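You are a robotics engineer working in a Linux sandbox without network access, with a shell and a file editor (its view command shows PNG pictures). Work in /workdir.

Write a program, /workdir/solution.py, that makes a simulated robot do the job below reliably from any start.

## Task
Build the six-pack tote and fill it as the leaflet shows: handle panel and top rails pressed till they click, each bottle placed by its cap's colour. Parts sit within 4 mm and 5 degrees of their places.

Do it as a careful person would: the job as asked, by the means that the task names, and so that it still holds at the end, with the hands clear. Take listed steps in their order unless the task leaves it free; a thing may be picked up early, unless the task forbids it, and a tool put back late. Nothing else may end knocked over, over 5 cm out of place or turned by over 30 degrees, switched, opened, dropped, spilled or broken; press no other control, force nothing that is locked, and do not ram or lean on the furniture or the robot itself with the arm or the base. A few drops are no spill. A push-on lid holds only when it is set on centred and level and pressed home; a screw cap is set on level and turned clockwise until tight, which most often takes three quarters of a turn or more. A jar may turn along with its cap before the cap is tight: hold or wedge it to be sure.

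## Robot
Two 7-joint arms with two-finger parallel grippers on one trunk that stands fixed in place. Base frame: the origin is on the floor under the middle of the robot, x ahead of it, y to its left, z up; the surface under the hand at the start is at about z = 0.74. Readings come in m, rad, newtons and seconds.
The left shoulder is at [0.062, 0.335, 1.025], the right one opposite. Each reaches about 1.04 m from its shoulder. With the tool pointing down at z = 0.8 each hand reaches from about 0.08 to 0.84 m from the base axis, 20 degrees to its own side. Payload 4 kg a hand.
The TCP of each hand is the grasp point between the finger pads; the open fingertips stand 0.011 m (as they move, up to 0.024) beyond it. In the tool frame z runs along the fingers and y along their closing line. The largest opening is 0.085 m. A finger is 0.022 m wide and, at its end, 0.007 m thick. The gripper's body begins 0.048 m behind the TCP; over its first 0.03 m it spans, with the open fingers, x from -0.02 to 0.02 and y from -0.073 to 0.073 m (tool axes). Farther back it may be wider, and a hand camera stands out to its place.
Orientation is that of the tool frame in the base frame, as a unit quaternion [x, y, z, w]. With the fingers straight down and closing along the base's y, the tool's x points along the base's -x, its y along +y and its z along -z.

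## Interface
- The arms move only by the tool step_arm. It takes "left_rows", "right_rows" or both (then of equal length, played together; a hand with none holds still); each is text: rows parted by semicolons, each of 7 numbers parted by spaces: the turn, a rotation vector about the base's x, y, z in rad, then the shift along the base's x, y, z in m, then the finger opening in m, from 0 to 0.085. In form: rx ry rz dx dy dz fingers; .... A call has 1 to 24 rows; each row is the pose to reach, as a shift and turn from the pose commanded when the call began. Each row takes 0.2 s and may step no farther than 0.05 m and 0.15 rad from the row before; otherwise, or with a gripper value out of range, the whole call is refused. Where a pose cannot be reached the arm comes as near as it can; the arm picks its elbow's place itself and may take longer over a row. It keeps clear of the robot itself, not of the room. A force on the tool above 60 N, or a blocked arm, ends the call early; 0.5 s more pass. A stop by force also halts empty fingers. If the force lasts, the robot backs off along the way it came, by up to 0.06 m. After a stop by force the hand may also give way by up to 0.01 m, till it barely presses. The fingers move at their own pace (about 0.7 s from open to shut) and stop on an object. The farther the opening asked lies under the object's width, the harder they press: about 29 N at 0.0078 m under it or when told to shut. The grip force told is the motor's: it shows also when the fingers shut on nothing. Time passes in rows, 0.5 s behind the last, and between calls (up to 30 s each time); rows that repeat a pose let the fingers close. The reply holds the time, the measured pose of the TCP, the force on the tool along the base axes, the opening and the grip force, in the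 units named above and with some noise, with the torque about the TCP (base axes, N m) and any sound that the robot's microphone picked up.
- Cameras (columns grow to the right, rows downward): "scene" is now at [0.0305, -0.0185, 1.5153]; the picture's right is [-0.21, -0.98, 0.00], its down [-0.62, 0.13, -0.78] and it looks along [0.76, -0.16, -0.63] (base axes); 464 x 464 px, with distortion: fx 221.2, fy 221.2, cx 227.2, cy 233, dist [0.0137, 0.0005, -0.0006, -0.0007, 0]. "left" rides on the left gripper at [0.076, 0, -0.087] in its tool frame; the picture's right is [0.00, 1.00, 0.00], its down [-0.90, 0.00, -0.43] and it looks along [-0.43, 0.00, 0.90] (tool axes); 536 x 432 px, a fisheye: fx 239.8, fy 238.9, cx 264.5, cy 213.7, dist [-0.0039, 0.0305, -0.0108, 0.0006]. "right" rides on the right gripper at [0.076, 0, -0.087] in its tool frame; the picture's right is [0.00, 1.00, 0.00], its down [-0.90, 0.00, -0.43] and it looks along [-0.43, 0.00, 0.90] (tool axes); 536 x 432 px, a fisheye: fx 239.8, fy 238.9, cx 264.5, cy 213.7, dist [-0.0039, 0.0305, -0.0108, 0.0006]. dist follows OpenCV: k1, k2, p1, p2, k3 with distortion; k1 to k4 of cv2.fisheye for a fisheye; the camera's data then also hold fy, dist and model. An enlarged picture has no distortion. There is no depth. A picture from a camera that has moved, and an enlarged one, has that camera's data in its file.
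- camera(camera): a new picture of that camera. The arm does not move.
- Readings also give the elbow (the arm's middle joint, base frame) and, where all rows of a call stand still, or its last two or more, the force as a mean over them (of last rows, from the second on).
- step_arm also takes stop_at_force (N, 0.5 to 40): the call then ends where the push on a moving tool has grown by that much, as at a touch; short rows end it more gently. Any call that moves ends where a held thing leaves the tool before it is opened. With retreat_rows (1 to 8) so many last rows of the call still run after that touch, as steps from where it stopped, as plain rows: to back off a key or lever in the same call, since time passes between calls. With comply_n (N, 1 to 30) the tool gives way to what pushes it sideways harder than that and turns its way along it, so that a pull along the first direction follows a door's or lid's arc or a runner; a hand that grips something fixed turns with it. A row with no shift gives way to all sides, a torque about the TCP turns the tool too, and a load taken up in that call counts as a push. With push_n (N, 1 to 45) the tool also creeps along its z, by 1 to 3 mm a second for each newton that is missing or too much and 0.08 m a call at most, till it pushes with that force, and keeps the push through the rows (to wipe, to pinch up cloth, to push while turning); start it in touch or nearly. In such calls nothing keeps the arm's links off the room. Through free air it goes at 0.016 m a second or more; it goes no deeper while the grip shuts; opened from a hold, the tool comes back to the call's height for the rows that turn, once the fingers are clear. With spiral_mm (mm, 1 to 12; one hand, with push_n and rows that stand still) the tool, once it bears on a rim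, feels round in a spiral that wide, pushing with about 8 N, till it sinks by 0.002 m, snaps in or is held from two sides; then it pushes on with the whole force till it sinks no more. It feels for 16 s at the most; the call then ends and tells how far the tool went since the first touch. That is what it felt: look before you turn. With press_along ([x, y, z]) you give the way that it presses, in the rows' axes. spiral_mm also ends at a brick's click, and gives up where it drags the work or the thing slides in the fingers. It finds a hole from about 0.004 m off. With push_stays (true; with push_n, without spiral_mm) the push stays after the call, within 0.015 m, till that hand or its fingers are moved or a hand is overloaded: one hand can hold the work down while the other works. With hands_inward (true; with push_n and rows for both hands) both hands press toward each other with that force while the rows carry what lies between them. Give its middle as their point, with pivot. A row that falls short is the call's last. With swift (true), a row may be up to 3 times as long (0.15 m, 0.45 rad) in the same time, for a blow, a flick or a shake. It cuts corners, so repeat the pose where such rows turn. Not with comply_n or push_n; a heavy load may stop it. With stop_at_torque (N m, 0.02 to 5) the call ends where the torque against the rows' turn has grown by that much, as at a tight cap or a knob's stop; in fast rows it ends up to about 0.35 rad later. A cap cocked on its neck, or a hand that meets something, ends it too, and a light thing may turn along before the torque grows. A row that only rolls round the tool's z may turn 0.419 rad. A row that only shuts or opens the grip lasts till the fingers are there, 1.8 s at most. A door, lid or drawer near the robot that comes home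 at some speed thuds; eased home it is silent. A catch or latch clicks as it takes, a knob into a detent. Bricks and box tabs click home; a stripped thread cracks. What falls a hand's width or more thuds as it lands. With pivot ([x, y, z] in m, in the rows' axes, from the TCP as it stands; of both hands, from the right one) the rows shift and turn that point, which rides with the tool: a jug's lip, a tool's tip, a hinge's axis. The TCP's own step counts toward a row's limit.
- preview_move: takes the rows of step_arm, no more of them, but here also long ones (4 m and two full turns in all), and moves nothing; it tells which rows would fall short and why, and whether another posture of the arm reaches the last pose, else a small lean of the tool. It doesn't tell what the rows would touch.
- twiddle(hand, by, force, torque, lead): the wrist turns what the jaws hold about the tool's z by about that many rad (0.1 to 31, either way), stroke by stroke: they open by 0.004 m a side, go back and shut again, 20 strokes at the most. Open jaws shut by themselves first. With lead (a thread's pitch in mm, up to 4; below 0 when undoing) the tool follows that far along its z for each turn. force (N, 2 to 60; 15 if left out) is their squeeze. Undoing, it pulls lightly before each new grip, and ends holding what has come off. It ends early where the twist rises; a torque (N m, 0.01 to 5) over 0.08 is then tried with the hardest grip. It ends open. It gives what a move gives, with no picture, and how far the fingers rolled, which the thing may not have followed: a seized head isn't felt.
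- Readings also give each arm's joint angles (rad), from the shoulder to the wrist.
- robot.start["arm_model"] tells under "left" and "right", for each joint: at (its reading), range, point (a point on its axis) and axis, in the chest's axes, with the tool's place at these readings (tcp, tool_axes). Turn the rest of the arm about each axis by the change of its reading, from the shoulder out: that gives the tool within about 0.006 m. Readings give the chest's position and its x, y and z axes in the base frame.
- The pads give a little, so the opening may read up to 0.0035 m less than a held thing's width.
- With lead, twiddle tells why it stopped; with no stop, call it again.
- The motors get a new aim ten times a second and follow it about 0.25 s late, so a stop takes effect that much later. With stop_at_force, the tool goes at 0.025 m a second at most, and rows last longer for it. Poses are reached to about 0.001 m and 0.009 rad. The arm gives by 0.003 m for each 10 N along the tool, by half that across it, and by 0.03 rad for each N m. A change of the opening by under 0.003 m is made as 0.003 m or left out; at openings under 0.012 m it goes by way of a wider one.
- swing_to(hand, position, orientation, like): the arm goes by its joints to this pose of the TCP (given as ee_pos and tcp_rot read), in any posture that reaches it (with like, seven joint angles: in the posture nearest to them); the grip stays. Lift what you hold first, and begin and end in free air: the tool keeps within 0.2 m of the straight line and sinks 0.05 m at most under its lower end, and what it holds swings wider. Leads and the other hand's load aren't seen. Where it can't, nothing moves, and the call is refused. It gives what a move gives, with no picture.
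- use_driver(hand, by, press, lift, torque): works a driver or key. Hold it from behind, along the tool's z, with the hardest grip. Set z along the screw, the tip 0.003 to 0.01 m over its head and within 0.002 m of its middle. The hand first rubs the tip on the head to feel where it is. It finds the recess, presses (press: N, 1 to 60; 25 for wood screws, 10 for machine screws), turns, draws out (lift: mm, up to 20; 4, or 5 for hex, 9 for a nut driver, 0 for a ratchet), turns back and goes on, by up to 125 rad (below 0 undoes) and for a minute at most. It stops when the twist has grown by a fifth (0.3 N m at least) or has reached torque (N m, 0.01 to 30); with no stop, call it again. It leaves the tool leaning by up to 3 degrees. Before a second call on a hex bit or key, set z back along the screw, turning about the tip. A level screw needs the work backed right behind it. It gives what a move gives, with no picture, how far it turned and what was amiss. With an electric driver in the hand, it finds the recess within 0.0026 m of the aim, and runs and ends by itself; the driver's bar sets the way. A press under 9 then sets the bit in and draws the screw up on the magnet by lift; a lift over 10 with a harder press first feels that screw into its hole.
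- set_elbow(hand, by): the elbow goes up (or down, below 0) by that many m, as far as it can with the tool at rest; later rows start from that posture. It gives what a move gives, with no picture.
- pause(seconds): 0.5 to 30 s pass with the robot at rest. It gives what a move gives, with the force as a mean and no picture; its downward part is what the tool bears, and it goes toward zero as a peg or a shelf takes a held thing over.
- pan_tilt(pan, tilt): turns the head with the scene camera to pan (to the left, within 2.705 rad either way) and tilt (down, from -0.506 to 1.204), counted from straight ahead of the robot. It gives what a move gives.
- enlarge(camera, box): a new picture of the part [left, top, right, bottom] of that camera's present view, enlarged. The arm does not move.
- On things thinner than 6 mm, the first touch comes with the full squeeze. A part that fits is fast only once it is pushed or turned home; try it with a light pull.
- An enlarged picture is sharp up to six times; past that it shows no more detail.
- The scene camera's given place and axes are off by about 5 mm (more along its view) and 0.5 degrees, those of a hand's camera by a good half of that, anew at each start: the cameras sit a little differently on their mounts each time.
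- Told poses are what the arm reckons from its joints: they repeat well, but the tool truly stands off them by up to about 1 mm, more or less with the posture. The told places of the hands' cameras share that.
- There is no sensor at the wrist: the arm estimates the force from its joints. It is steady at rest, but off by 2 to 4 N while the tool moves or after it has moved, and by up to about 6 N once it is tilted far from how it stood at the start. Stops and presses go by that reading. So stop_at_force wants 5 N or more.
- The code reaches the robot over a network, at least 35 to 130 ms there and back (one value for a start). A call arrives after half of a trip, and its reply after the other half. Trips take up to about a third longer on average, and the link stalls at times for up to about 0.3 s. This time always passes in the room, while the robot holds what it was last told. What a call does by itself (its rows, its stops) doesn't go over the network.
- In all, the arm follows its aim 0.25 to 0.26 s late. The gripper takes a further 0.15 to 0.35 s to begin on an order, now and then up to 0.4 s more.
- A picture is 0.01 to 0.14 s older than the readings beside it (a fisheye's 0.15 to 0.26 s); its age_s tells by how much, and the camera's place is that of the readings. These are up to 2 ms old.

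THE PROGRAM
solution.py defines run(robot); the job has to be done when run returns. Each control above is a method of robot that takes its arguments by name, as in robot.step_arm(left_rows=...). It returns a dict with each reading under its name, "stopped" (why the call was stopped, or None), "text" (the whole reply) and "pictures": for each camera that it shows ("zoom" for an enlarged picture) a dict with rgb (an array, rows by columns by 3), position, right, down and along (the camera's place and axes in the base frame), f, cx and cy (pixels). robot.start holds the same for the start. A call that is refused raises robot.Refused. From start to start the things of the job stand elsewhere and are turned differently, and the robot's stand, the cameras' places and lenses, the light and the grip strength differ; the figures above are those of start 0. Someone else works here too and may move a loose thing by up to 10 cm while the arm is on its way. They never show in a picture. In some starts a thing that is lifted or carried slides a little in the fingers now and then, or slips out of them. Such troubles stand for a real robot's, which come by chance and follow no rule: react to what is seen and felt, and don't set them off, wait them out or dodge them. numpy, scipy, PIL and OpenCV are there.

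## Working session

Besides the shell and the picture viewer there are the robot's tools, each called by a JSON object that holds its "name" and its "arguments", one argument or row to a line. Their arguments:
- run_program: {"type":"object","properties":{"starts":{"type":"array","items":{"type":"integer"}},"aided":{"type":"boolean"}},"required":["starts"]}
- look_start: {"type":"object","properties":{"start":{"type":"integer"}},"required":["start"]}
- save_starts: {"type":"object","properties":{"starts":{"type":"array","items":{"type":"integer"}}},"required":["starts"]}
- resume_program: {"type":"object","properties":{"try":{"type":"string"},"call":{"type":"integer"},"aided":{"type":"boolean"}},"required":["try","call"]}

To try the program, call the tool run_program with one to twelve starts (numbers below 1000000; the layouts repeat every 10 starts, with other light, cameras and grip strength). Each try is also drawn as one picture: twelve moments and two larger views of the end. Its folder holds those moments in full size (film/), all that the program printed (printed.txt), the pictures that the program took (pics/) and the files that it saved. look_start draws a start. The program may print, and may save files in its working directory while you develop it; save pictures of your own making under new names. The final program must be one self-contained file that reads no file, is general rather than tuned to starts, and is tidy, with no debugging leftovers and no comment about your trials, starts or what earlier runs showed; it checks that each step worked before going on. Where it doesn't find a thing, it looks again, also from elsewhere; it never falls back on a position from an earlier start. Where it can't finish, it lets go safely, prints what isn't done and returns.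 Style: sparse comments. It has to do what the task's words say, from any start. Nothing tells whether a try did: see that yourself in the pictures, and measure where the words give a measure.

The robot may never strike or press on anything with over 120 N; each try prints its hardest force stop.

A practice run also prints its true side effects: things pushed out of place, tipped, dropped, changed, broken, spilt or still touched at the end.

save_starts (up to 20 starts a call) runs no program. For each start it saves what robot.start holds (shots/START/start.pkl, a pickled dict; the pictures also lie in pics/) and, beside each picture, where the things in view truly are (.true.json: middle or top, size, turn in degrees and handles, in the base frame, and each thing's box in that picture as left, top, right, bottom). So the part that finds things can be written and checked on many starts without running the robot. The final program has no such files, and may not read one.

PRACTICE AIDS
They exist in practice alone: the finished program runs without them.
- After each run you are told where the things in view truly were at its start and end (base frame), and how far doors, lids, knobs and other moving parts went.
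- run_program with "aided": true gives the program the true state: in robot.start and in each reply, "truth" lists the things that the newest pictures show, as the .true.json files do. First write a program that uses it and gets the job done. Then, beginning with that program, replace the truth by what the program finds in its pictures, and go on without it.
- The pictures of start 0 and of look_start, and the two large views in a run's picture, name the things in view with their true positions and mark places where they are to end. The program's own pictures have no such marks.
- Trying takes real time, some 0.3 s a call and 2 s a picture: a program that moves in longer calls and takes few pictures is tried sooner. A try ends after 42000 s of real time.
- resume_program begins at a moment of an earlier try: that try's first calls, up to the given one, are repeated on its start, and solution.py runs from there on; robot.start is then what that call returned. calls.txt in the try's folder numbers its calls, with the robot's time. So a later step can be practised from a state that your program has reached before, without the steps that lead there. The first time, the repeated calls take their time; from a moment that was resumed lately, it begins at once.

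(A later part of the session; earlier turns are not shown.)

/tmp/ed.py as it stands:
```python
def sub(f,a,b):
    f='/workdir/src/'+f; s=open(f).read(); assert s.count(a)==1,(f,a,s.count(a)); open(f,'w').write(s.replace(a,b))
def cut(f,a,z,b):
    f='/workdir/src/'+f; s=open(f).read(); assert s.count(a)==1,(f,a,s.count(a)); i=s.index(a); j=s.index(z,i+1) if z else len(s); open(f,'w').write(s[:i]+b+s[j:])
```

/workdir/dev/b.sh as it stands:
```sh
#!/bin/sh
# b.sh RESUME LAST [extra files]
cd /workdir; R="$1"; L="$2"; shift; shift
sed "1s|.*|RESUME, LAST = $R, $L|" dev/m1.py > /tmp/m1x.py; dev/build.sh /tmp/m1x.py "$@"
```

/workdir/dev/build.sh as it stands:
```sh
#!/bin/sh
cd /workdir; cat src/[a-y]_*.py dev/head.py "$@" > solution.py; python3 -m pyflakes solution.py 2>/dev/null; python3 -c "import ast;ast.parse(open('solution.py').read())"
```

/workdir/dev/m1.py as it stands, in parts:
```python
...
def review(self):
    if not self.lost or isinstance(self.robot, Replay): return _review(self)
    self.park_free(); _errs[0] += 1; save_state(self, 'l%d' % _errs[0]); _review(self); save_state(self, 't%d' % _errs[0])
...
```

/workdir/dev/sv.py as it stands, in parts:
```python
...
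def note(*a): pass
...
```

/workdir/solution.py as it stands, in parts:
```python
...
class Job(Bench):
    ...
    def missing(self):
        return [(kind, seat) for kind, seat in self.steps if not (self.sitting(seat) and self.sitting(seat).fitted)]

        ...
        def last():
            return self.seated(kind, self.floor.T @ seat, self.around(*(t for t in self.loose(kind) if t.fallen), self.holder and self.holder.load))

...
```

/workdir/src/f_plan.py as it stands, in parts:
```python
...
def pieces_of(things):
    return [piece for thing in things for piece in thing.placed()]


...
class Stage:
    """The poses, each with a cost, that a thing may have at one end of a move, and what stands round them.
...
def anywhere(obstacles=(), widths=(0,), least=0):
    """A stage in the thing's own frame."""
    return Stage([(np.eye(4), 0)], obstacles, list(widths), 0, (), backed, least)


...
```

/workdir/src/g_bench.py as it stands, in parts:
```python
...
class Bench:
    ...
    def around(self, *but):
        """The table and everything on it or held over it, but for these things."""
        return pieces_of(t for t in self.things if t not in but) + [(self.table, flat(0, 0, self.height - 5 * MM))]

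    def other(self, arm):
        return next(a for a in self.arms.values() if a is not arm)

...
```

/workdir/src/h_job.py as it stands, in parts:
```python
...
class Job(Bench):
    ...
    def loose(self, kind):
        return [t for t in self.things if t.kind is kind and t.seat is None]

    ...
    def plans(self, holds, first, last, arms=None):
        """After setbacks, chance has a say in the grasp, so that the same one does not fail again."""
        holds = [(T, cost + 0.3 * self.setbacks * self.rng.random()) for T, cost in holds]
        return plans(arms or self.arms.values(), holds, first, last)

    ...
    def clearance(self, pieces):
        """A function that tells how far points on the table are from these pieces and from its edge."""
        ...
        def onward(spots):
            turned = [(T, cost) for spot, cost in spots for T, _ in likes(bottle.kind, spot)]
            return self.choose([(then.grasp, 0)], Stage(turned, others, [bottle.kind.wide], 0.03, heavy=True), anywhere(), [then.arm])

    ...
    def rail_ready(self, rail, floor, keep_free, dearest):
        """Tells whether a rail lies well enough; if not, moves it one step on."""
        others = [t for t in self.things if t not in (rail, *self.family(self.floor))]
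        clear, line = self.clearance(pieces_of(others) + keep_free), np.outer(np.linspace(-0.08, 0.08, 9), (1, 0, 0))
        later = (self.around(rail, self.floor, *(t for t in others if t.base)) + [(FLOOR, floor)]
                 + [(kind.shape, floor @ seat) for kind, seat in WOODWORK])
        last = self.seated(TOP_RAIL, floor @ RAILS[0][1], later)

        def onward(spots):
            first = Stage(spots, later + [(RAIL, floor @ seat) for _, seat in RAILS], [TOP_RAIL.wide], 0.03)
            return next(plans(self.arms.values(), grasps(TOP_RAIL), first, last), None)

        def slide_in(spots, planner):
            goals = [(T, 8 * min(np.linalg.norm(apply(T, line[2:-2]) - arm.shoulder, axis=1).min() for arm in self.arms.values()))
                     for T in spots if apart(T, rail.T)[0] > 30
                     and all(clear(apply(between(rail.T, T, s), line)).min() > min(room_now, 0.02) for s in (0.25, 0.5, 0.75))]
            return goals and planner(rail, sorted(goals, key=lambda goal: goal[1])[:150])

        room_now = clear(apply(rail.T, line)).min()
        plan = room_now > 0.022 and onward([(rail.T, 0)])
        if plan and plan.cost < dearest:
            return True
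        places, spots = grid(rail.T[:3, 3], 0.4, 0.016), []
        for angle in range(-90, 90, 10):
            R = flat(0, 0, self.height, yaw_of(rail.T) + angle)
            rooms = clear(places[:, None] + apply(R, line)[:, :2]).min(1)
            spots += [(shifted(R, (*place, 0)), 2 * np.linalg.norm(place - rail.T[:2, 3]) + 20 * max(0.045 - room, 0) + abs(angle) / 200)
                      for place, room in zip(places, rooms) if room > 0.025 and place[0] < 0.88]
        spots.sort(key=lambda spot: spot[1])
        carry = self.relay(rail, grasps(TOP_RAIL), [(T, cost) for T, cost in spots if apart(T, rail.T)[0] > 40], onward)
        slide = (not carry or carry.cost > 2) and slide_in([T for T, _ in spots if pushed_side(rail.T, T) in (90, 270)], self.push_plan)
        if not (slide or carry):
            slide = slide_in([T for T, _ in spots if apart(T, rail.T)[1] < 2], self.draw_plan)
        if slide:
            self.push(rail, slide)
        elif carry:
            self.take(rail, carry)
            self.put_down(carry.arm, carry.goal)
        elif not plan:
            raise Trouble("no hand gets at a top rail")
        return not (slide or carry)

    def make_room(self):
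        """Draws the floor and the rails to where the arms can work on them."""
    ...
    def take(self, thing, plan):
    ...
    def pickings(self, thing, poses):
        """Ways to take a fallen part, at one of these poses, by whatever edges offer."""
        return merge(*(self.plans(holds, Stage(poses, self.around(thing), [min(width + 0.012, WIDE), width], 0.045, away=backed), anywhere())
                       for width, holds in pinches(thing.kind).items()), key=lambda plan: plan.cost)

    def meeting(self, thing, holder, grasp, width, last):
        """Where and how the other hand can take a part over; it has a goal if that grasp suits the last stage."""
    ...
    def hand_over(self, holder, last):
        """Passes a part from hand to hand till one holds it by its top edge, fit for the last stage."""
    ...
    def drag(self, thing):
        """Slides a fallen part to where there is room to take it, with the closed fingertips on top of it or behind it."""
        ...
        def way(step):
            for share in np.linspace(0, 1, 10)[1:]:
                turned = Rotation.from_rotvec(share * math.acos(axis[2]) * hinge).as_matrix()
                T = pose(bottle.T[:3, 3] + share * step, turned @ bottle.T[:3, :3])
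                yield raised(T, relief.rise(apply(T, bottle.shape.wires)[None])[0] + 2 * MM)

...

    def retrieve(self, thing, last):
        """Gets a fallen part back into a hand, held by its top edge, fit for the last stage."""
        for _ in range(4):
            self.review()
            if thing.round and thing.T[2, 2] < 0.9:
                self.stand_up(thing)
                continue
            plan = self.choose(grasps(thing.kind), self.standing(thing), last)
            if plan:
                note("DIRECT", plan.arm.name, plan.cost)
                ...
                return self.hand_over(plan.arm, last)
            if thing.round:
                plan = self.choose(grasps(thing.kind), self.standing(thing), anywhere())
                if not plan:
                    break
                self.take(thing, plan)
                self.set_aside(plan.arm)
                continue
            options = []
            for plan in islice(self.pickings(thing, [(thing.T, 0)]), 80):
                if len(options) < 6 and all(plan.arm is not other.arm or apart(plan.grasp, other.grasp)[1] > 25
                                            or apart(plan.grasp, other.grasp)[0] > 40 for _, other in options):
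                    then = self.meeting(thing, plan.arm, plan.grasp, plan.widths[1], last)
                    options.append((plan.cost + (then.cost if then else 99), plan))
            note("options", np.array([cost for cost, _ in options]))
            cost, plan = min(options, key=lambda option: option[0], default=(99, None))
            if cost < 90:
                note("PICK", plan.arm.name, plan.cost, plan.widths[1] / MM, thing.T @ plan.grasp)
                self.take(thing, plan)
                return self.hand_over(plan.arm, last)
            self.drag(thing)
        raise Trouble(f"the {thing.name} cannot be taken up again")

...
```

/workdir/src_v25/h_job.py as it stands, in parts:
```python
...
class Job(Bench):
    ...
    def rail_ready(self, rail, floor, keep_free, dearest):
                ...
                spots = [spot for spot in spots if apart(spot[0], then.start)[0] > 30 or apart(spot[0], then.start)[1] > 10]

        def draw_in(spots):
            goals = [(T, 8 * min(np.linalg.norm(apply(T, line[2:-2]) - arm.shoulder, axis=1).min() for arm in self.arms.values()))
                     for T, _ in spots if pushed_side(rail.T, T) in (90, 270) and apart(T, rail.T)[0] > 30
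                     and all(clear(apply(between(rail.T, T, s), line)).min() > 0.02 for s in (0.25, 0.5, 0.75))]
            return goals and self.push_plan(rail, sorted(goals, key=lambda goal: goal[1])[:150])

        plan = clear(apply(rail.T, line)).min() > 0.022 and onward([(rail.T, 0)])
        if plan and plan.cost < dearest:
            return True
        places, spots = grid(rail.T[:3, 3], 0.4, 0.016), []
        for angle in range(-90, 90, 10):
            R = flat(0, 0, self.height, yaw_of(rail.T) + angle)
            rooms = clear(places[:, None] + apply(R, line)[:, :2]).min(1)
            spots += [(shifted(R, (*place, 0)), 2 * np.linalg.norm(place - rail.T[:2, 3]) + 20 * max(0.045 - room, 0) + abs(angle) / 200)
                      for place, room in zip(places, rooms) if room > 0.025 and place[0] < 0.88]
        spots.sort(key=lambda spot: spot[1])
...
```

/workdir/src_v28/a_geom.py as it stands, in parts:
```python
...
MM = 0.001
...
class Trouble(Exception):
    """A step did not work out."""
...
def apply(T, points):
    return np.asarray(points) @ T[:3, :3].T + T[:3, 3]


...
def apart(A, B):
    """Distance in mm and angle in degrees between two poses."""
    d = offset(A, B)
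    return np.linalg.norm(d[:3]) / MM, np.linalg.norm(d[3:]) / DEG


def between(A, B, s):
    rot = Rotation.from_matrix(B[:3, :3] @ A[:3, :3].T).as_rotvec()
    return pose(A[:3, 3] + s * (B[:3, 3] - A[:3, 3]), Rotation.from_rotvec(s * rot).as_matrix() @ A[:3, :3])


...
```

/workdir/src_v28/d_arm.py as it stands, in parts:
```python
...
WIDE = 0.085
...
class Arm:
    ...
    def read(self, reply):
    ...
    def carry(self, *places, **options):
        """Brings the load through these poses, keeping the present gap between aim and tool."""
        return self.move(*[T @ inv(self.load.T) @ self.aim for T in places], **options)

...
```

```bash
cd /workdir; cp -r src src_v29; cat /tmp/ed.py; cat > /tmp/e1.py <<'E'
exec(open('/tmp/ed.py').read())
f='h_job.py'
sub(f,'''        clear, line = self.clearance(pieces_of(others) + keep_free), np.outer(np.linspace(-0.08, 0.08, 9), (1, 0, 0))
''','''        clear, open_now = self.clearance(pieces_of(others) + keep_free), self.clearance(self.around(rail)[:-1])
        line = np.outer(np.linspace(-0.08, 0.08, 9), (1, 0, 0))
''')
sub(f,'''        def slide_in(spots, planner):
            goals = [(T, 8 * min(np.linalg.norm(apply(T, line[2:-2]) - arm.shoulder, axis=1).min() for arm in self.arms.values()))
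                     for T in spots if apart(T, rail.T)[0] > 30
                     and all(clear(apply(between(rail.T, T, s), line)).min() > min(room_now, 0.02) for s in (0.25, 0.5, 0.75))]
''','''        def slide_in(spots, planner):
            least = min(open_now(apply(rail.T, line)).min() - 3 * MM, 0.02)
            goals = [(T, 8 * min(np.linalg.norm(apply(T, line[2:-2]) - arm.shoulder, axis=1).min() for arm in self.arms.values()))
                     for T in spots if apart(T, rail.T)[0] > 30
                     and all(open_now(apply(between(rail.T, T, s), line)).min() > least for s in (0.25, 0.5, 0.75))]
''')
sub(f,'''        room_now = clear(apply(rail.T, line)).min()
        plan = room_now > 0.022 and onward([(rail.T, 0)])
''','''        plan = clear(apply(rail.T, line)).min() > 0.022 and onward([(rail.T, 0)])
''')
sub(f,'''        slide = (not carry or carry.cost > 2) and''','''        then = carry and onward([(carry.goal, 0)])
        if plan and not (then and then.cost < plan.cost - 0.15):
            return True
        slide = (not carry or carry.cost > 2) and''')
sub(f,'''        elif not plan:
            raise Trouble("no hand gets at a top rail")
        return not (slide or carry)
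''','''        else:
            raise Trouble("no hand gets at a top rail")
        return False
''')
sub(f,'''        """Ways to take a fallen part, at one of these poses, by whatever edges offer."""
        return merge(*(self.plans(holds, Stage(poses, self.around(thing), [min(width + 0.012, WIDE), width], 0.045, away=backed), anywhere())
''','''        """Ways to take a part, at one of these poses, by whatever edges offer."""
        return merge(*(self.plans(holds, Stage(poses, self.around(thing), [min(width + 0.012, WIDE), width], 0.045, away=thing.away), anywhere())
''')
cut(f,'''            options = []
            for plan in islice(self.pickings(thing, [(thing.T, 0)]), 80):''','''        raise Trouble(f"the {thing.name} cannot be taken up again")''','''            if self.pass_on(thing, last):
                return
            self.drag(thing)
''')
sub(f,'''    def retrieve(self, thing, last):
''','''    def pass_on(self, thing, last):
        """Takes a part by any edge and hands it over till its grip suits the last stage; tells whether there was a way."""
        options = []
        for plan in islice(self.pickings(thing, [(thing.T, 0)]), 80):
            if len(options) < 6 and all(plan.arm is not other.arm or apart(plan.grasp, other.grasp)[1] > 25
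                                        or apart(plan.grasp, other.grasp)[0] > 40 for _, other in options):
                then = self.meeting(thing, plan.arm, plan.grasp, plan.widths[1], last)
                options.append((plan.cost + (then.cost if then else 99), plan))
        note("options", np.array([cost for cost, _ in options]))
        cost, plan = min(options, key=lambda option: option[0], default=(99, None))
        if cost < 90:
            note("PICK", plan.arm.name, plan.cost, plan.widths[1] / MM, thing.T @ plan.grasp)
            self.take(thing, plan)
            self.hand_over(plan.arm, last)
        return cost < 90

    def retrieve(self, thing, last):
''')
sub(f,'''        if not plan:
            self.make_room()
            raise Trouble(f"no {kind.name} can be brought''','''        if not plan:
            if self.setbacks and any(self.pass_on(thing, stage) for thing in self.loose(kind) if not thing.round):
                return
            self.make_room()
            raise Trouble(f"no {kind.name} can be brought''')
E
python3 /tmp/e1.py; diff -u src_v29/h_job.py src/h_job.py; cat dev/top.py | head -20
```

```text
def sub(f,a,b):
    f='/workdir/src/'+f; s=open(f).read(); assert s.count(a)==1,(f,a,s.count(a)); open(f,'w').write(s.replace(a,b))
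def cut(f,a,z,b):
    f='/workdir/src/'+f; s=open(f).read(); assert s.count(a)==1,(f,a,s.count(a)); i=s.index(a); j=s.index(z,i+1) if z else len(s); open(f,'w').write(s[:i]+b+s[j:])
--- src_v29/h_job.py	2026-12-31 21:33:57.900726677 +0000
+++ src/h_job.py	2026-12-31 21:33:57.919717751 +0000
@@ -191,7 +191,8 @@
     def rail_ready(self, rail, floor, keep_free, dearest):
         """Tells whether a rail lies well enough; if not, moves it one step on."""
         others = [t for t in self.things if t not in (rail, *self.family(self.floor))]
-        clear, line = self.clearance(pieces_of(others) + keep_free), np.outer(np.linspace(-0.08, 0.08, 9), (1, 0, 0))
+        clear, open_now = self.clearance(pieces_of(others) + keep_free), self.clearance(self.around(rail)[:-1])
+        line = np.outer(np.linspace(-0.08, 0.08, 9), (1, 0, 0))
         later = (self.around(rail, self.floor, *(t for t in others if t.base)) + [(FLOOR, floor)]
                  + [(kind.shape, floor @ seat) for kind, seat in WOODWORK])
         last = self.seated(TOP_RAIL, floor @ RAILS[0][1], later)
@@ -201,13 +202,13 @@
             return next(plans(self.arms.values(), grasps(TOP_RAIL), first, last), None)
 
         def slide_in(spots, planner):
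+            least = min(open_now(apply(rail.T, line)).min() - 3 * MM, 0.02)
             goals = [(T, 8 * min(np.linalg.norm(apply(T, line[2:-2]) - arm.shoulder, axis=1).min() for arm in self.arms.values()))
                      for T in spots if apart(T, rail.T)[0] > 30
-                     and all(clear(apply(between(rail.T, T, s), line)).min() > min(room_now, 0.02) for s in (0.25, 0.5, 0.75))]
+                     and all(open_now(apply(between(rail.T, T, s), line)).min() > least for s in (0.25, 0.5, 0.75))]
             return goals and planner(rail, sorted(goals, key=lambda goal: goal[1])[:150])
 
-        room_now = clear(apply(rail.T, line)).min()
-        plan = room_now > 0.022 and onward([(rail.T, 0)])
+        plan = clear(apply(rail.T, line)).min() > 0.022 and onward([(rail.T, 0)])
         if plan and plan.cost < dearest:
             return True
         places, spots = grid(rail.T[:3, 3], 0.4, 0.016), []
@@ -218,6 +219,9 @@
                       for place, room in zip(places, rooms) if room > 0.025 and place[0] < 0.88]
         spots.sort(key=lambda spot: spot[1])
         carry = self.relay(rail, grasps(TOP_RAIL), [(T, cost) for T, cost in spots if apart(T, rail.T)[0] > 40], onward)
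+        then = carry and onward([(carry.goal, 0)])
+        if plan and not (then and then.cost < plan.cost - 0.15):
+            return True
         slide = (not carry or carry.cost > 2) and slide_in([T for T, _ in spots if pushed_side(rail.T, T) in (90, 270)], self.push_plan)
         if not (slide or carry):
             slide = slide_in([T for T, _ in spots if apart(T, rail.T)[1] < 2], self.draw_plan)
@@ -226,9 +230,9 @@
         elif carry:
             self.take(rail, carry)
             self.put_down(carry.arm, carry.goal)
-        elif not plan:
+        else:
             raise Trouble("no hand gets at a top rail")
-        return not (slide or carry)
+        return False
 
     def make_room(self):
         """Draws the floor and the rails to where the arms can work on them."""
@@ -403,8 +407,8 @@
     # ------------------------------------------------------------ getting fallen parts back
 
     def pickings(self, thing, poses):
-        """Ways to take a fallen part, at one of these poses, by whatever edges offer."""
-        return merge(*(self.plans(holds, Stage(poses, self.around(thing), [min(width + 0.012, WIDE), width], 0.045, away=backed), anywhere())
+        """Ways to take a part, at one of these poses, by whatever edges offer."""
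+        return merge(*(self.plans(holds, Stage(poses, self.around(thing), [min(width + 0.012, WIDE), width], 0.045, away=thing.away), anywhere())
                        for width, holds in pinches(thing.kind).items()), key=lambda plan: plan.cost)
 
     def meeting(self, thing, holder, grasp, width, last):
@@ -557,6 +561,22 @@
                     return self.lose(bottle)
         raise Trouble(f"the {bottle.name} lies where no hand gets at it")
 
+    def pass_on(self, thing, last):
+        """Takes a part by any edge and hands it over till its grip suits the last stage; tells whether there was a way."""
+        options = []
+        for plan in islice(self.pickings(thing, [(thing.T, 0)]), 80):
+            if len(options) < 6 and all(plan.arm is not other.arm or apart(plan.grasp, other.grasp)[1] > 25
+                                        or apart(plan.grasp, other.grasp)[0] > 40 for _, other in options):
+                then = self.meeting(thing, plan.arm, plan.grasp, plan.widths[1], last)
+                options.append((plan.cost + (then.cost if then else 99), plan))
+        note("options", np.array([cost for cost, _ in options]))
+        cost, plan = min(options, key=lambda option: option[0], default=(99, None))
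+        if cost < 90:
+            note("PICK", plan.arm.name, plan.cost, plan.widths[1] / MM, thing.T @ plan.grasp)
+            self.take(thing, plan)
+            self.hand_over(plan.arm, last)
+        return cost < 90
+
     def retrieve(self, thing, last):
         """Gets a fallen part back into a hand, held by its top edge, fit for the last stage."""
         for _ in range(4):
@@ -580,18 +600,8 @@
                 self.take(thing, plan)
                 self.set_aside(plan.arm)
                 continue
-            options = []
-            for plan in islice(self.pickings(thing, [(thing.T, 0)]), 80):
-                if len(options) < 6 and all(plan.arm is not other.arm or apart(plan.grasp, other.grasp)[1] > 25
-                                            or apart(plan.grasp, other.grasp)[0] > 40 for _, other in options):
-                    then = self.meeting(thing, plan.arm, plan.grasp, plan.widths[1], last)
-                    options.append((plan.cost + (then.cost if then else 99), plan))
-            note("options", np.array([cost for cost, _ in options]))
-            cost, plan = min(options, key=lambda option: option[0], default=(99, None))
-            if cost < 90:
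-                note("PICK", plan.arm.name, plan.cost, plan.widths[1] / MM, thing.T @ plan.grasp)
-                self.take(thing, plan)
-                return self.hand_over(plan.arm, last)
+            if self.pass_on(thing, last):
+                return
             self.drag(thing)
         raise Trouble(f"the {thing.name} cannot be taken up again")
 
@@ -861,6 +871,8 @@
             if any(self.bring_near(bottle, stage) for bottle in sorted(self.loose(kind), key=lambda bottle: bottle.T[0, 3])):
                 return self.fetch(kind, last, relays - 1)
         if not plan:
+            if self.setbacks and any(self.pass_on(thing, stage) for thing in self.loose(kind) if not thing.round):
+                return
             self.make_room()
             raise Trouble(f"no {kind.name} can be brought to its place")
         note("PLAN", kind.name, plan.arm.name, plan.cost, plan.start @ plan.grasp, plan.goal @ plan.grasp)
exec(open('/workdir/dev/rep.py').read())
COL={'wood':(120,180,220),'green':(60,140,40),'rack':(40,70,110),'paper':(230,230,230),'red':(40,40,220),'yellow':(0,220,240),'blue':(220,90,30),'glass':(20,40,60),'None':(150,150,150)}
def top(pieces,rim=None,s=560,extra=()):
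    im=np.full((int(.85*s),int(1.5*s),3),255,np.uint8)
    P=lambda p:np.round(np.c_[(0.62-np.asarray(p)[:,1])*s,(1.2-np.asarray(p)[:,0])*s]).astype(np.int32)
    if rim is not None: cv2.fillConvexPoly(im,P(rim),(200,190,170))
    for x in np.arange(.4,1.21,.1): cv2.line(im,(0,int((1.2-x)*s)),(im.shape[1],int((1.2-x)*s)),(220,220,220)); cv2.putText(im,'%.1f'%x,(0,int((1.2-x)*s)),0,.4,0)
    for y in np.arange(-.8,.61,.1): cv2.line(im,(int((.62-y)*s),0),(int((.62-y)*s),im.shape[0]),(220,220,220)); cv2.putText(im,'%.1f'%y,(int((.62-y)*s),im.shape[0]-3),0,.35,0)
    L=[(apply(T,c),sh.colour) for sh,T in pieces for c in sh.corners]
    for c,col in sorted(L,key=lambda l:l[0][:,2].max()):
        h=cv2.convexHull(P(c)); cv2.fillConvexPoly(im,h,COL.get(str(col),(150,150,150))); cv2.polylines(im,[h],True,(0,0,0),1)
    return im
class Stub:
    def __init__(self,start): self.start=start
def world(folder,cls=None):
    w=pickle.load(open(folder+'/world.pkl','rb')); st=pickle.load(open(folder+'/log.pkl','rb'))['start']
    b=(cls or Bench)(Stub(st)); b.rim,b.height=w['rim'],w['height']
    b.table=Shape().solid([(*c/MM,z) for c in b.rim for z in (-40,0)])
    kinds={k.name:k for k in [END_PANEL,CROSS_DIVIDER,HANDLE_PANEL,PLAIN,NAMED,TOP_RAIL,*BOTTLES.values()]}
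    shapes={'floor':FLOOR,'leaflet':LEAFLET,'panel rack':PANEL_RACK,'slat rack':SLAT_RACK}
```

```bash
cd /workdir; (python3 dev/dry.py 139 140; python3 dev/dry.py 130 131; python3 dev/dry.py 155 156) > /tmp/da.txt 2>&1 & (python3 dev/dry.py 146 147; python3 dev/dry.py 116 117; python3 dev/dry.py 138 139) > /tmp/db.txt 2>&1; wait; cat /tmp/da.txt /tmp/db.txt; for s in 116 130 138 139 146 155; do echo -n "$s:$(grep -c 'approach top rail' /tmp/dry/$s.txt) "; done
```

```text
139 ok 19 112s maxcost 1.5 ['AGAIN no end panel can be brought to its place']
130 ok 19 105s maxcost 1.6 []
155 ok 19 107s maxcost 2.0 []
146 ok 19 84s maxcost 1.6 []
116 ok 19 105s maxcost 1.4 ['AGAIN no plain slat can be brought to its place']
138 ok 19 107s maxcost 2.1 []
116:5 130:5 138:6 139:5 146:4 155:5 
```

```bash
cd /workdir; cat dev/rel.py; cat dev/m1.py; cat > dev/pas.py <<'E'


# dev: force the hand-over from the racks, and the sliding of the first rail
_fetch_direct = Job.fetch
def _fetch_forced(self, kind, last, relays=2):
    n = len(self.steps) - len(self.missing())
    if n in (0, 2, 4, 5, 10) and not self.setbacks and not any(t.fallen for t in self.loose(kind)):
        self.review()
        note("FORCED", n)
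        if any(self.pass_on(thing, last()) for thing in self.loose(kind)):
            return
        note("FORCED none")
    return _fetch_direct(self, kind, last, relays)
Job.fetch = _fetch_forced
_relay_free = Job.relay
_relays = [0]
def _relay_forced(self, thing, holds, spots, onward):
    _relays[0] += 1
    return None if _relays[0] == 1 else _relay_free(self, thing, holds, spots, onward)
Job.relay = _relay_forced
E
dev/b.sh None 99 dev/pas.py; python3 -c "import ast;ast.parse(open('/workdir/solution.py').read())"
```

```text
def before_step(job):
    if job.done in (13, 16):
        def forced():
            kind, seat = job.missing()[0]; job.review()
            job.bring_near(max(job.loose(kind), key=lambda t: t.T[1, 3]), job.seated(kind, job.floor.T @ seat, job.around()))
        job.persist(forced)
RESUME, LAST = None, 99
def main(robot):
    if RESUME:
        jobs = [load_state('/workdir/runs/%s.pkl' % r, robot) for r in RESUME]
        def off(j):
            if 'left_ee_pos' in robot.start: return sum(np.abs(j.arms[h].T[:3, 3] - robot.start[h + '_ee_pos']).sum() for h in HANDS)
            return min(np.linalg.norm(j.eyes.place(h)[:3, 3] - p['position']) for h in j.eyes.lens for p in robot.start['pictures'].values())
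        job = min(jobs, key=off); note('resumed', [off(j) for j in jobs]); upgrade(job)
    else:
        job = Job(robot); job.prepare(); job.done = 0; save_state(job, 0)
    while job.missing() and job.done < LAST:
        before_step(job)
        job.persist(job.fit_next); job.done = len(job.steps) - len(job.missing()); save_state(job, job.done)
        if not job.missing(): job.persist(job.inspect)
    job.let_go()
    note('DONE'); job.eyes.look('scene', together(job.family(job.floor)).corners(), 0.03)
def before_step(job): pass
def upgrade(job):
    if not hasattr(job, 'lost'): job.lost, job.rng = [], np.random.default_rng(0)
    for t in job.things:
        for k, v in dict(fallen=False, fitted=t.seat is not None, trace=(), bound=None).items(): t.__dict__.setdefault(k, v)
    for t in job.things + job.lost:
        if t.__dict__.get('origin') is None: t.origin = t.trace[1][0][1] if t.trace else t.T
    job.table.colour = 'table'; job.trouble = None
    for t in job.things + job.lost: t.__dict__.pop('shape', None)
_persist, _errs = Job.persist, [0]
def persist(self, step):
    seen = []
    def once():
        if len(seen) > 3 and len(set(seen[-4:])) == 1: raise RuntimeError('gave up: ' + seen[-1])
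        try: return step()
        except Trouble as e:
            seen.append(str(e)); _errs[0] += 1
            if not isinstance(e, Slipped) and not isinstance(self.robot, Replay): save_state(self, 'e%d' % _errs[0])
            raise
    return _persist(self, once)
Job.persist = persist
Replay = globals().get('Replay', type(None))
_review = Job.review
def review(self):
    if not self.lost or isinstance(self.robot, Replay): return _review(self)
    self.park_free(); _errs[0] += 1; save_state(self, 'l%d' % _errs[0]); _review(self); save_state(self, 't%d' % _errs[0])
Job.review = review
_upgrade = upgrade
def upgrade(job):
    _upgrade(job)
    for a in job.arms.values(): a.rest = pose((0.47, 0.77 * a.side, 1.12), pointing(42 * a.side, 18))
```

{"name": "run_program", "arguments": {
  "starts": [116,115]
}}

```text
start 116: the program ran to its end; ended at 790 s after 479 calls; force stops 0; side effects: tote handle is still touched; picture: runs/033_start116/film.png
truly, at the start (base frame, m): tote floor middle [0.733, -0.151, 0.748], turned -90.0 degrees; end panel middle [0.72, 0.088, 0.806], turned -93.0 degrees; cross divider middle [0.716, 0.012, 0.787], turned -3.0 degrees; end panel middle [0.722, 0.126, 0.806], turned -93.0 degrees; cross divider middle [0.718, 0.05, 0.787], turned -3.0 degrees; plain slat middle [0.723, -0.31, 0.762], turned 1.0 degrees; plain slat middle [0.723, -0.344, 0.762], turned 1.0 degrees; name slat middle [0.724, -0.378, 0.762], turned 1.0 degrees; name slat middle [0.724, -0.412, 0.762], turned 1.0 degrees; plain slat middle [0.724, -0.446, 0.762], turned 1.0 degrees; plain slat middle [0.725, -0.48, 0.762], turned 1.0 degrees; yellow-capped bottle middle [0.602, 0.361, 0.853], turned -152.0 degrees; red-capped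 bottle middle [0.713, 0.268, 0.853], turned 153.0 degrees; blue-capped bottle middle [0.949, 0.232, 0.853], turned -177.0 degrees; yellow-capped bottle middle [0.685, -0.607, 0.853], turned -58.0 degrees; red-capped bottle middle [0.89, -0.555, 0.853], turned 22.0 degrees
truly, at the end (base frame, m): tote floor middle [0.607, -0.151, 0.748], turned -90.0 degrees; end panel middle [0.608, -0.043, 0.804], turned 90.0 degrees; cross divider middle [0.606, -0.186, 0.785], turned 180.0 degrees; end panel middle [0.606, -0.259, 0.804], turned -90.0 degrees; cross divider middle [0.607, -0.116, 0.785], turned 0.0 degrees; plain slat middle [0.723, -0.31, 0.762], turned 1.0 degrees; plain slat middle [0.723, -0.344, 0.762], turned 1.0 degrees; name slat middle [0.724, -0.378, 0.762], turned 1.0 degrees; name slat middle [0.724, -0.412, 0.762], turned 1.0 degrees; plain slat middle [0.724, -0.446, 0.762], turned 1.0 degrees; plain slat middle [0.725, -0.48, 0.762], turned 1.0 degrees; yellow-capped bottle middle [0.602, 0.361, 0.853], turned -152.0 degrees; red-capped bottle middle [0.713, 0.268, 0.853], turned 153.0 degrees; blue-capped bottle middle [0.949, 0.232, 0.853], turned -177.0 degrees; yellow-capped bottle middle [0.685, -0.607, 0.853], turned -58.0 degrees; red-capped bottle middle [0.89, -0.555, 0.853], turned 22.0 degrees
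RuntimeError('gave up: the handle panel is not seen in the hand')

start 115: the program ran to its end; ended at 3210 s after 1971 calls; force stops 0; side effects: none; picture: runs/033_start115/film.png
truly, at the start (base frame, m): tote floor middle [0.712, -0.169, 0.748], turned -91.0 degrees; end panel middle [0.714, 0.12, 0.806], turned -87.0 degrees; cross divider middle [0.718, 0.045, 0.787], turned 3.0 degrees; end panel middle [0.711, 0.158, 0.806], turned -87.0 degrees; cross divider middle [0.716, 0.083, 0.787], turned 3.0 degrees; plain slat middle [0.668, -0.367, 0.762], turned 16.0 degrees; plain slat middle [0.677, -0.399, 0.762], turned 16.0 degrees; name slat middle [0.686, -0.432, 0.762], turned 16.0 degrees; name slat middle [0.695, -0.465, 0.762], turned 16.0 degrees; plain slat middle [0.704, -0.498, 0.762], turned 16.0 degrees; plain slat middle [0.714, -0.53, 0.762], turned 16.0 degrees; yellow-capped bottle middle [0.568, 0.308, 0.853], turned 148.0 degrees; red-capped bottle middle [0.752, 0.312, 0.853], turned 154.0 degrees; blue-capped bottle middle [0.902, 0.304, 0.853], turned -15.0 degrees; yellow-capped bottle middle [0.707, -0.638, 0.853], turned -70.0 degrees; red-capped bottle middle [0.89, -0.6, 0.853], turned -133.0 degrees
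truly, at the end (base frame, m): tote floor middle [0.616, -0.138, 0.748], turned -90.0 degrees; end panel middle [0.616, -0.03, 0.804], turned 90.0 degrees; cross divider middle [0.616, -0.173, 0.785], turned 0.0 degrees; end panel middle [0.616, -0.246, 0.804], turned -90.0 degrees; cross divider middle [0.616, -0.103, 0.785], turned 0.0 degrees; plain slat middle [0.545, -0.138, 0.772], turned 90.0 degrees; name slat middle [0.545, -0.138, 0.804], turned 90.0 degrees; plain slat middle [0.687, -0.138, 0.835], turned 90.0 degrees; plain slat middle [0.545, -0.138, 0.835], turned -90.0 degrees; yellow-capped bottle middle [0.581, -0.068, 0.869], turned 103.0 degrees; red-capped bottle middle [0.652, -0.138, 0.869], turned -176.0 degrees; blue-capped bottle middle [0.581, -0.207, 0.869], turned 14.0 degrees; yellow-capped bottle middle [0.652, -0.067, 0.869], turned 20.0 degrees; red-capped bottle middle [0.581, -0.138, 0.869], turned -133.0 degrees; blue-capped bottle middle [0.653, -0.207, 0.869], turned -32.0 degrees; handle panel middle [0.616, -0.138, 0.853], turned 90.0 degrees
```

```bash
cd /workdir; for s in 116 115; do echo == $s; grep -E "AGAIN|DROP|MOVED|TROUBLE|DONE|RELAY|FORCED|PICK|MEET|pushed|STATE" runs/033_start$s/notes.txt | cut -c1-210; done
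```

```text
== 116
  69  116 pushed top rail False [567.3 -327.4 775.8|-179.99 0.00 9.05] [536.2 -390.8 739.9|0.00 0.00 -80.90] [537.3 -389.4 739.9|0.00 0.01 -80.91]
  85  145 pushed floor True [832.5 -151.3 757.0|179.95 -19.97 -0.01] [604.8 -151.7 756.0|0.00 0.00 -0.01] [606.1 -151.3 755.9|-0.02 0.02 -0.35]
  97  164 STATE e1
  97  164 AGAIN the top rail was not where it had been
 108  181 STATE e2
 108  181 AGAIN the top rail was not where it had been
 119  199 STATE e3
 119  199 AGAIN the top rail was not where it had been
 135  225 pushed top rail True [939.5 -58.6 758.2|-179.99 -56.01 -5.62] [851.3 -56.2 739.9|0.00 0.00 84.24] [857.4 -55.2 740.0|-0.00 -0.00 83.80]
 148  249 pushed top rail True [879.6 -57.5 758.5|-179.99 -44.00 -6.15] [825.4 -55.2 739.9|0.00 0.00 73.80] [827.0 -51.6 739.9|-0.00 0.00 73.74]
 171  289 STATE 0
 172  289 FORCED 0
 172  289 PICK right -0.08 12.00 [636.0 92.1 796.9|179.95 -60.02 -2.91]
 183  314 MEET right -0.57 [721.8 -58.4 894.3|-59.14 -11.05 84.27] [679.4 -140.5 898.2|95.81 -32.23 145.51] [640.6 -59.5 941.6|-120.86 11.05 -95.73] True
 255  430 STATE 1
 303  501 STATE 2
 308  513 FORCED 2
 308  513 PICK right -0.39 6.00 [725.3 12.0 829.0|-179.99 20.05 177.04]
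 318  542 MEET right 0.04 [717.6 -169.6 876.6|-46.44 7.46 156.58] [682.7 -210.3 923.6|-133.67 6.71 -8.73] [637.3 -189.7 916.2|-121.48 -32.59 -56.98] True
 394  642 STATE 3
 442  710 STATE 4
 450  728 FORCED 4
 450  728 PICK left -0.27 8.00 [625.1 169.5 864.0|-179.94 -20.00 -3.01]
 460  757 MEET left -0.43 [753.5 102.1 836.1|63.46 27.33 -37.43] [643.8 67.4 923.1|-123.69 17.39 -55.90] [676.2 -67.4 916.7|-116.54 27.33 -37.43] True
 467  768 STATE e4
 467  768 AGAIN the handle panel is not seen in the hand
 467  768 MEET left 0.02 [816.3 99.9 834.3|63.46 27.33 -37.43] [706.7 65.3 921.3|-123.69 17.39 -55.90] [733.3 -65.3 918.5|-116.54 27.33 -37.43] True
 471  776 STATE e5
 471  776 AGAIN the handle panel is not seen in the hand
 471  776 MEET left -0.09 [805.0 108.6 841.6|63.46 27.33 -37.43] [695.4 73.9 928.6|-123.69 17.39 -55.90] [744.6 -73.9 911.2|-116.54 27.33 -37.43] True
 475  783 STATE e6
 475  783 AGAIN the handle panel is not seen in the hand
 475  783 MEET left -0.07 [810.6 104.3 837.9|63.46 27.33 -37.43] [701.0 69.6 925.0|-123.69 17.39 -55.90] [739.0 -69.6 914.8|-116.54 27.33 -37.43] True
 479  790 STATE e7
 479  790 AGAIN the handle panel is not seen in the hand
== 115
  73  124 pushed top rail False [561.5 -73.5 775.9|179.99 -0.00 -45.16] [562.2 87.1 739.9|0.00 0.00 74.86] [566.0 81.0 739.9|-0.00 -0.00 75.07]
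  86  145 pushed floor True [810.8 -171.0 756.9|179.99 -19.93 -0.75] [615.4 -145.8 756.0|0.00 0.00 -0.74] [617.3 -163.8 755.9|-0.00 0.06 -0.50]
 101  167 pushed floor True [616.6 -304.5 754.1|-179.95 0.03 89.48] [617.3 -139.8 755.9|0.00 0.00 -0.50] [617.4 -138.9 755.9|-0.01 0.03 -0.46]
 145  241 STATE 0
 146  241 FORCED 0
 146  241 PICK right 0.03 12.00 [630.4 115.1 797.3|179.99 -59.98 3.29]
 158  265 MEET right -0.58 [670.5 -214.8 847.3|-10.90 45.26 84.91] [660.4 -246.4 933.1|172.21 -13.90 95.04] [659.6 -153.6 906.7|-169.10 -45.26 -95.09] True
 211  352 STATE 1
 263  432 STATE 2
 270  446 FORCED 2
 270  446 PICK left -0.42 6.00 [680.4 41.7 829.4|-179.99 19.96 -176.69]
 281  478 MEET left -0.33 [697.4 -129.3 874.4|33.41 27.97 -168.72] [695.4 -89.8 944.7|150.48 -10.75 0.13] [624.6 -110.2 895.2|-146.59 27.97 -168.72] True
 305  528 STATE e1
 305  528 AGAIN the divider is not seen in the hand
 305  528 MEET left -0.31 [698.3 -131.6 871.7|33.41 27.97 -168.72] [698.4 -91.2 941.5|150.03 -10.47 0.31] [621.6 -108.8 898.4|-146.59 27.97 -168.72] True
 362  626 STATE 3
 409  694 STATE 4
 417  712 FORCED 4
 417  712 PICK left -0.24 8.00 [610.9 190.2 863.8|-179.96 -19.89 3.22]
 427  741 MEET left -0.35 [750.2 205.4 836.8|56.19 -2.78 -17.82] [626.6 153.5 890.3|-121.03 -13.77 -34.59] [693.4 46.5 949.6|-123.81 -2.78 -17.82] True
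 510  869 STATE 5
 512  874 FORCED 5
 512  874 PICK right -0.41 6.00 [763.4 -342.0 777.7|179.92 -19.89 15.32]
 522  895 MEET right 2.46 [642.4 91.9 852.7|-7.36 -39.97 -5.15] [547.2 104.7 814.4|-174.06 19.82 172.02] [652.8 95.3 905.5|174.00 -20.11 -7.83] False
 533  920 STATE e2
 533  920 AGAIN the plain slat is not seen in the hand
 533  920 MEET right 2.93 [652.4 123.3 894.6|-25.58 -18.42 144.26] [727.3 52.1 891.5|-155.82 0.02 -44.46] [592.7 147.9 948.4|-155.82 0.25 -44.23] False
 559  973 MEET left 2.77 [732.6 -223.2 945.7|122.31 -68.00 146.98] [709.6 -176.2 1007.7|111.10 70.37 25.11] [730.4 -223.8 952.2|147.93 -53.40 117.98] False
 587 1024 MEET right 2.88 [668.7 -8.7 1018.5|56.46 -67.66 -138.74] [666.1 -13.8 1024.0|110.36 -70.17 164.25] [653.9 13.8 1055.9|123.54 67.66 41.26] False
 606 1053 MEET left 2.94 [600.2 -117.3 1048.7|58.77 65.94 136.37] [598.3 -79.0 1025.6|123.48 -65.70 -43.84] [601.7 -121.0 1054.2|108.05 68.49 -170.73] False
 636 1099 MEET right 3.03 [600.0 -117.6 1048.3|58.77 65.94 136.37] [601.9 -122.0 1055.1|106.83 69.15 -170.30] [598.1 -78.0 1024.8|121.23 -65.94 -43.63] False
 661 1131 MEET left 3.03 [599.8 -117.7 1049.6|58.77 65.94 136.37] [598.7 -78.6 1024.7|122.92 -65.98 -42.64] [601.3 -121.4 1055.1|-108.05 -68.49 9.27] False
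 677 1153 MEET right 2.83 [656.7 82.8 1049.8|-75.78 62.09 20.93] [653.3 80.2 1055.7|115.80 -59.13 160.20] [666.7 119.8 1024.2|104.22 62.09 20.93] False
 696 1181 MEET left 2.70 [656.3 -16.7 1050.5|-75.78 62.09 20.93] [666.2 19.7 1023.8|104.48 62.18 21.24] [653.8 -19.7 1056.1|-113.17 60.42 -21.27] False
 712 1204 STATE e3
 712 1204 AGAIN the plain slat does not pass from hand to hand
 712 1204 MEET right 2.67 [661.3 86.7 994.1|164.69 81.16 -101.93] [661.6 84.3 999.0|174.71 61.16 -92.57] [658.4 115.7 960.9|168.46 -78.30 -75.48] False
 730 1236 MEET left 2.55 [661.1 85.2 997.4|164.69 81.16 -101.93] [658.9 114.8 962.5|163.39 -77.99 -68.12] [661.1 85.2 997.4|-164.69 -81.16 78.07] False
 753 1269 MEET right 2.98 [661.0 -106.9 1075.4|-169.73 -73.47 74.94] [661.3 -107.6 1074.7|166.55 73.19 -105.87] [658.7 -92.4 1005.2|141.99 -85.28 -57.29] False
 785 1322 MEET left 2.84 [654.8 -113.5 1057.4|132.75 -76.46 128.40] [670.0 -92.6 990.3|-137.98 -75.30 -142.20] [650.0 -107.4 1089.6|-132.75 76.46 -51.60] False
 807 1353 MEET right 2.96 [725.0 -120.7 965.5|122.31 -68.00 146.98] [715.5 -113.8 995.2|-121.45 67.74 -33.74] [724.5 -86.2 964.7|-112.17 -70.01 -155.28] False
 812 1361 STATE e4
 812 1361 AGAIN the left arm has no free way
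 812 1361 MEET right 2.86 [719.8 -116.8 981.6|122.31 -68.00 146.98] [709.7 -110.3 1011.4|-122.20 67.99 -33.45] [730.3 -89.7 948.4|-112.17 -70.01 -155.28] False
 818 1376 STATE e5
 818 1376 AGAIN the left arm has no free way
 818 1376 MEET right 2.77 [662.5 90.7 1029.6|164.69 81.16 -101.93] [661.5 85.9 998.0|-163.76 -81.25 77.45] [658.5 114.1 961.9|168.46 -78.30 -75.48] False
 846 1424 MEET left 2.77 [661.5 -11.1 1074.0|164.69 81.16 -101.93] [658.5 11.1 1005.8|170.95 -79.12 -82.97] [661.5 -11.1 1074.0|164.69 81.16 -101.93] False
 874 1460 MEET right 2.85 [660.0 -111.8 1057.9|-169.73 -73.47 74.94] [659.6 -112.6 1058.8|-166.83 -73.31 74.23] [660.4 -87.4 1021.1|141.99 -85.28 -57.29] False
 898 1508 MEET left 2.98 [714.3 -113.5 997.1|122.31 -68.00 146.98] [725.7 -86.5 962.7|-113.18 -70.21 -155.03] [714.3 -113.5 997.1|-122.31 68.00 -33.02] False
 918 1536 MEET right 3.03 [714.7 -113.6 996.5|122.31 -68.00 146.98] [714.9 -113.5 996.5|-123.39 67.74 -33.87] [725.1 -86.5 963.3|-112.17 -70.01 -155.28] False
 923 1545 STATE e6
 923 1545 AGAIN the left arm has no free way
 923 1545 MEET right 3.09 [725.8 -121.2 964.3|122.31 -68.00 146.98] [725.8 -120.8 963.9|-122.97 68.00 -33.81] [714.2 -79.2 996.0|-112.17 -70.01 -155.28] False
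 944 1579 MEET left 2.73 [725.2 -120.9 963.5|122.31 -68.00 146.98] [714.8 -79.1 996.4|-113.11 -69.76 -155.54] [725.2 -120.9 963.5|-122.31 68.00 -33.02] False
 964 1605 MEET right 3.05 [662.4 -11.8 1074.0|164.69 81.16 -101.93] [661.6 -11.6 1073.6|-163.66 -81.31 77.11] [658.4 11.6 1006.3|-168.46 78.30 104.52] False
 985 1644 MEET left 3.07 [662.3 -11.5 1074.6|164.69 81.16 -101.93] [657.7 11.5 1005.3|-166.27 78.40 105.91] [662.3 -11.5 1074.6|-164.69 -81.16 78.07] False
1005 1671 MEET right 3.10 [660.8 77.6 1015.9|164.69 81.16 -101.93] [659.7 78.1 1015.8|-164.01 -81.18 76.87] [660.3 121.9 1064.0|-175.55 58.46 97.00] False
1024 1698 MEET left 2.90 [729.7 -26.1 972.2|-124.07 39.88 -37.79] [706.8 30.9 991.0|98.81 48.40 17.52] [733.2 -30.9 968.9|-106.20 48.56 -12.45] False
1042 1726 MEET right 2.87 [652.4 87.0 953.5|-61.41 -67.79 -20.97] [656.4 85.1 961.7|-113.21 -68.74 33.48] [663.6 114.9 998.2|145.70 -53.91 -51.62] False
1069 1772 MEET left 2.77 [725.6 -120.4 964.6|122.31 -68.00 146.98] [714.4 -79.6 995.3|-113.87 -70.83 -154.29] [725.6 -120.4 964.6|-122.31 68.00 -33.02] False
1092 1806 STATE e7
1092 1806 AGAIN the plain slat does not pass from hand to hand
1092 1806 MEET right 2.91 [743.4 -39.1 889.9|149.19 -40.79 126.32] [743.8 -39.9 890.4|-149.18 40.78 -53.81] [696.2 39.9 949.5|143.83 48.92 76.17] False
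1109 1831 MEET left 1.16 [734.7 -101.5 862.5|-24.45 -55.88 116.85] [706.4 -65.9 958.0|-167.18 -21.60 -86.69] [733.6 -134.1 881.9|-155.55 55.88 -63.15] True
1178 1951 STATE 6
1231 2036 STATE 7
1300 2137 STATE 8
1358 2232 STATE 9
1410 2310 STATE 10
1417 2325 FORCED 10
1417 2325 PICK right -0.36 6.00 [808.7 -509.9 778.2|179.95 -19.92 14.75]
1427 2348 MEET right 0.57 [625.4 133.6 914.2|-42.62 -29.78 165.32] [714.6 87.6 885.6|-142.43 14.39 -28.42] [605.4 112.4 954.3|-143.39 -9.79 -46.44] True
1488 2436 STATE 11
1502 2462 STATE e8
1502 2462 AGAIN the fingers did not close on the top rail
1516 2482 STATE e9
1516 2482 AGAIN the top rail was not where it had been
1577 2577 STATE 12
1643 2677 STATE 13
1687 2741 STATE 14
1736 2821 STATE 15
1788 2899 STATE 16
1840 2989 STATE 17
1899 3084 STATE 18
1951 3170 STATE 19
1970 3209 DONE
```

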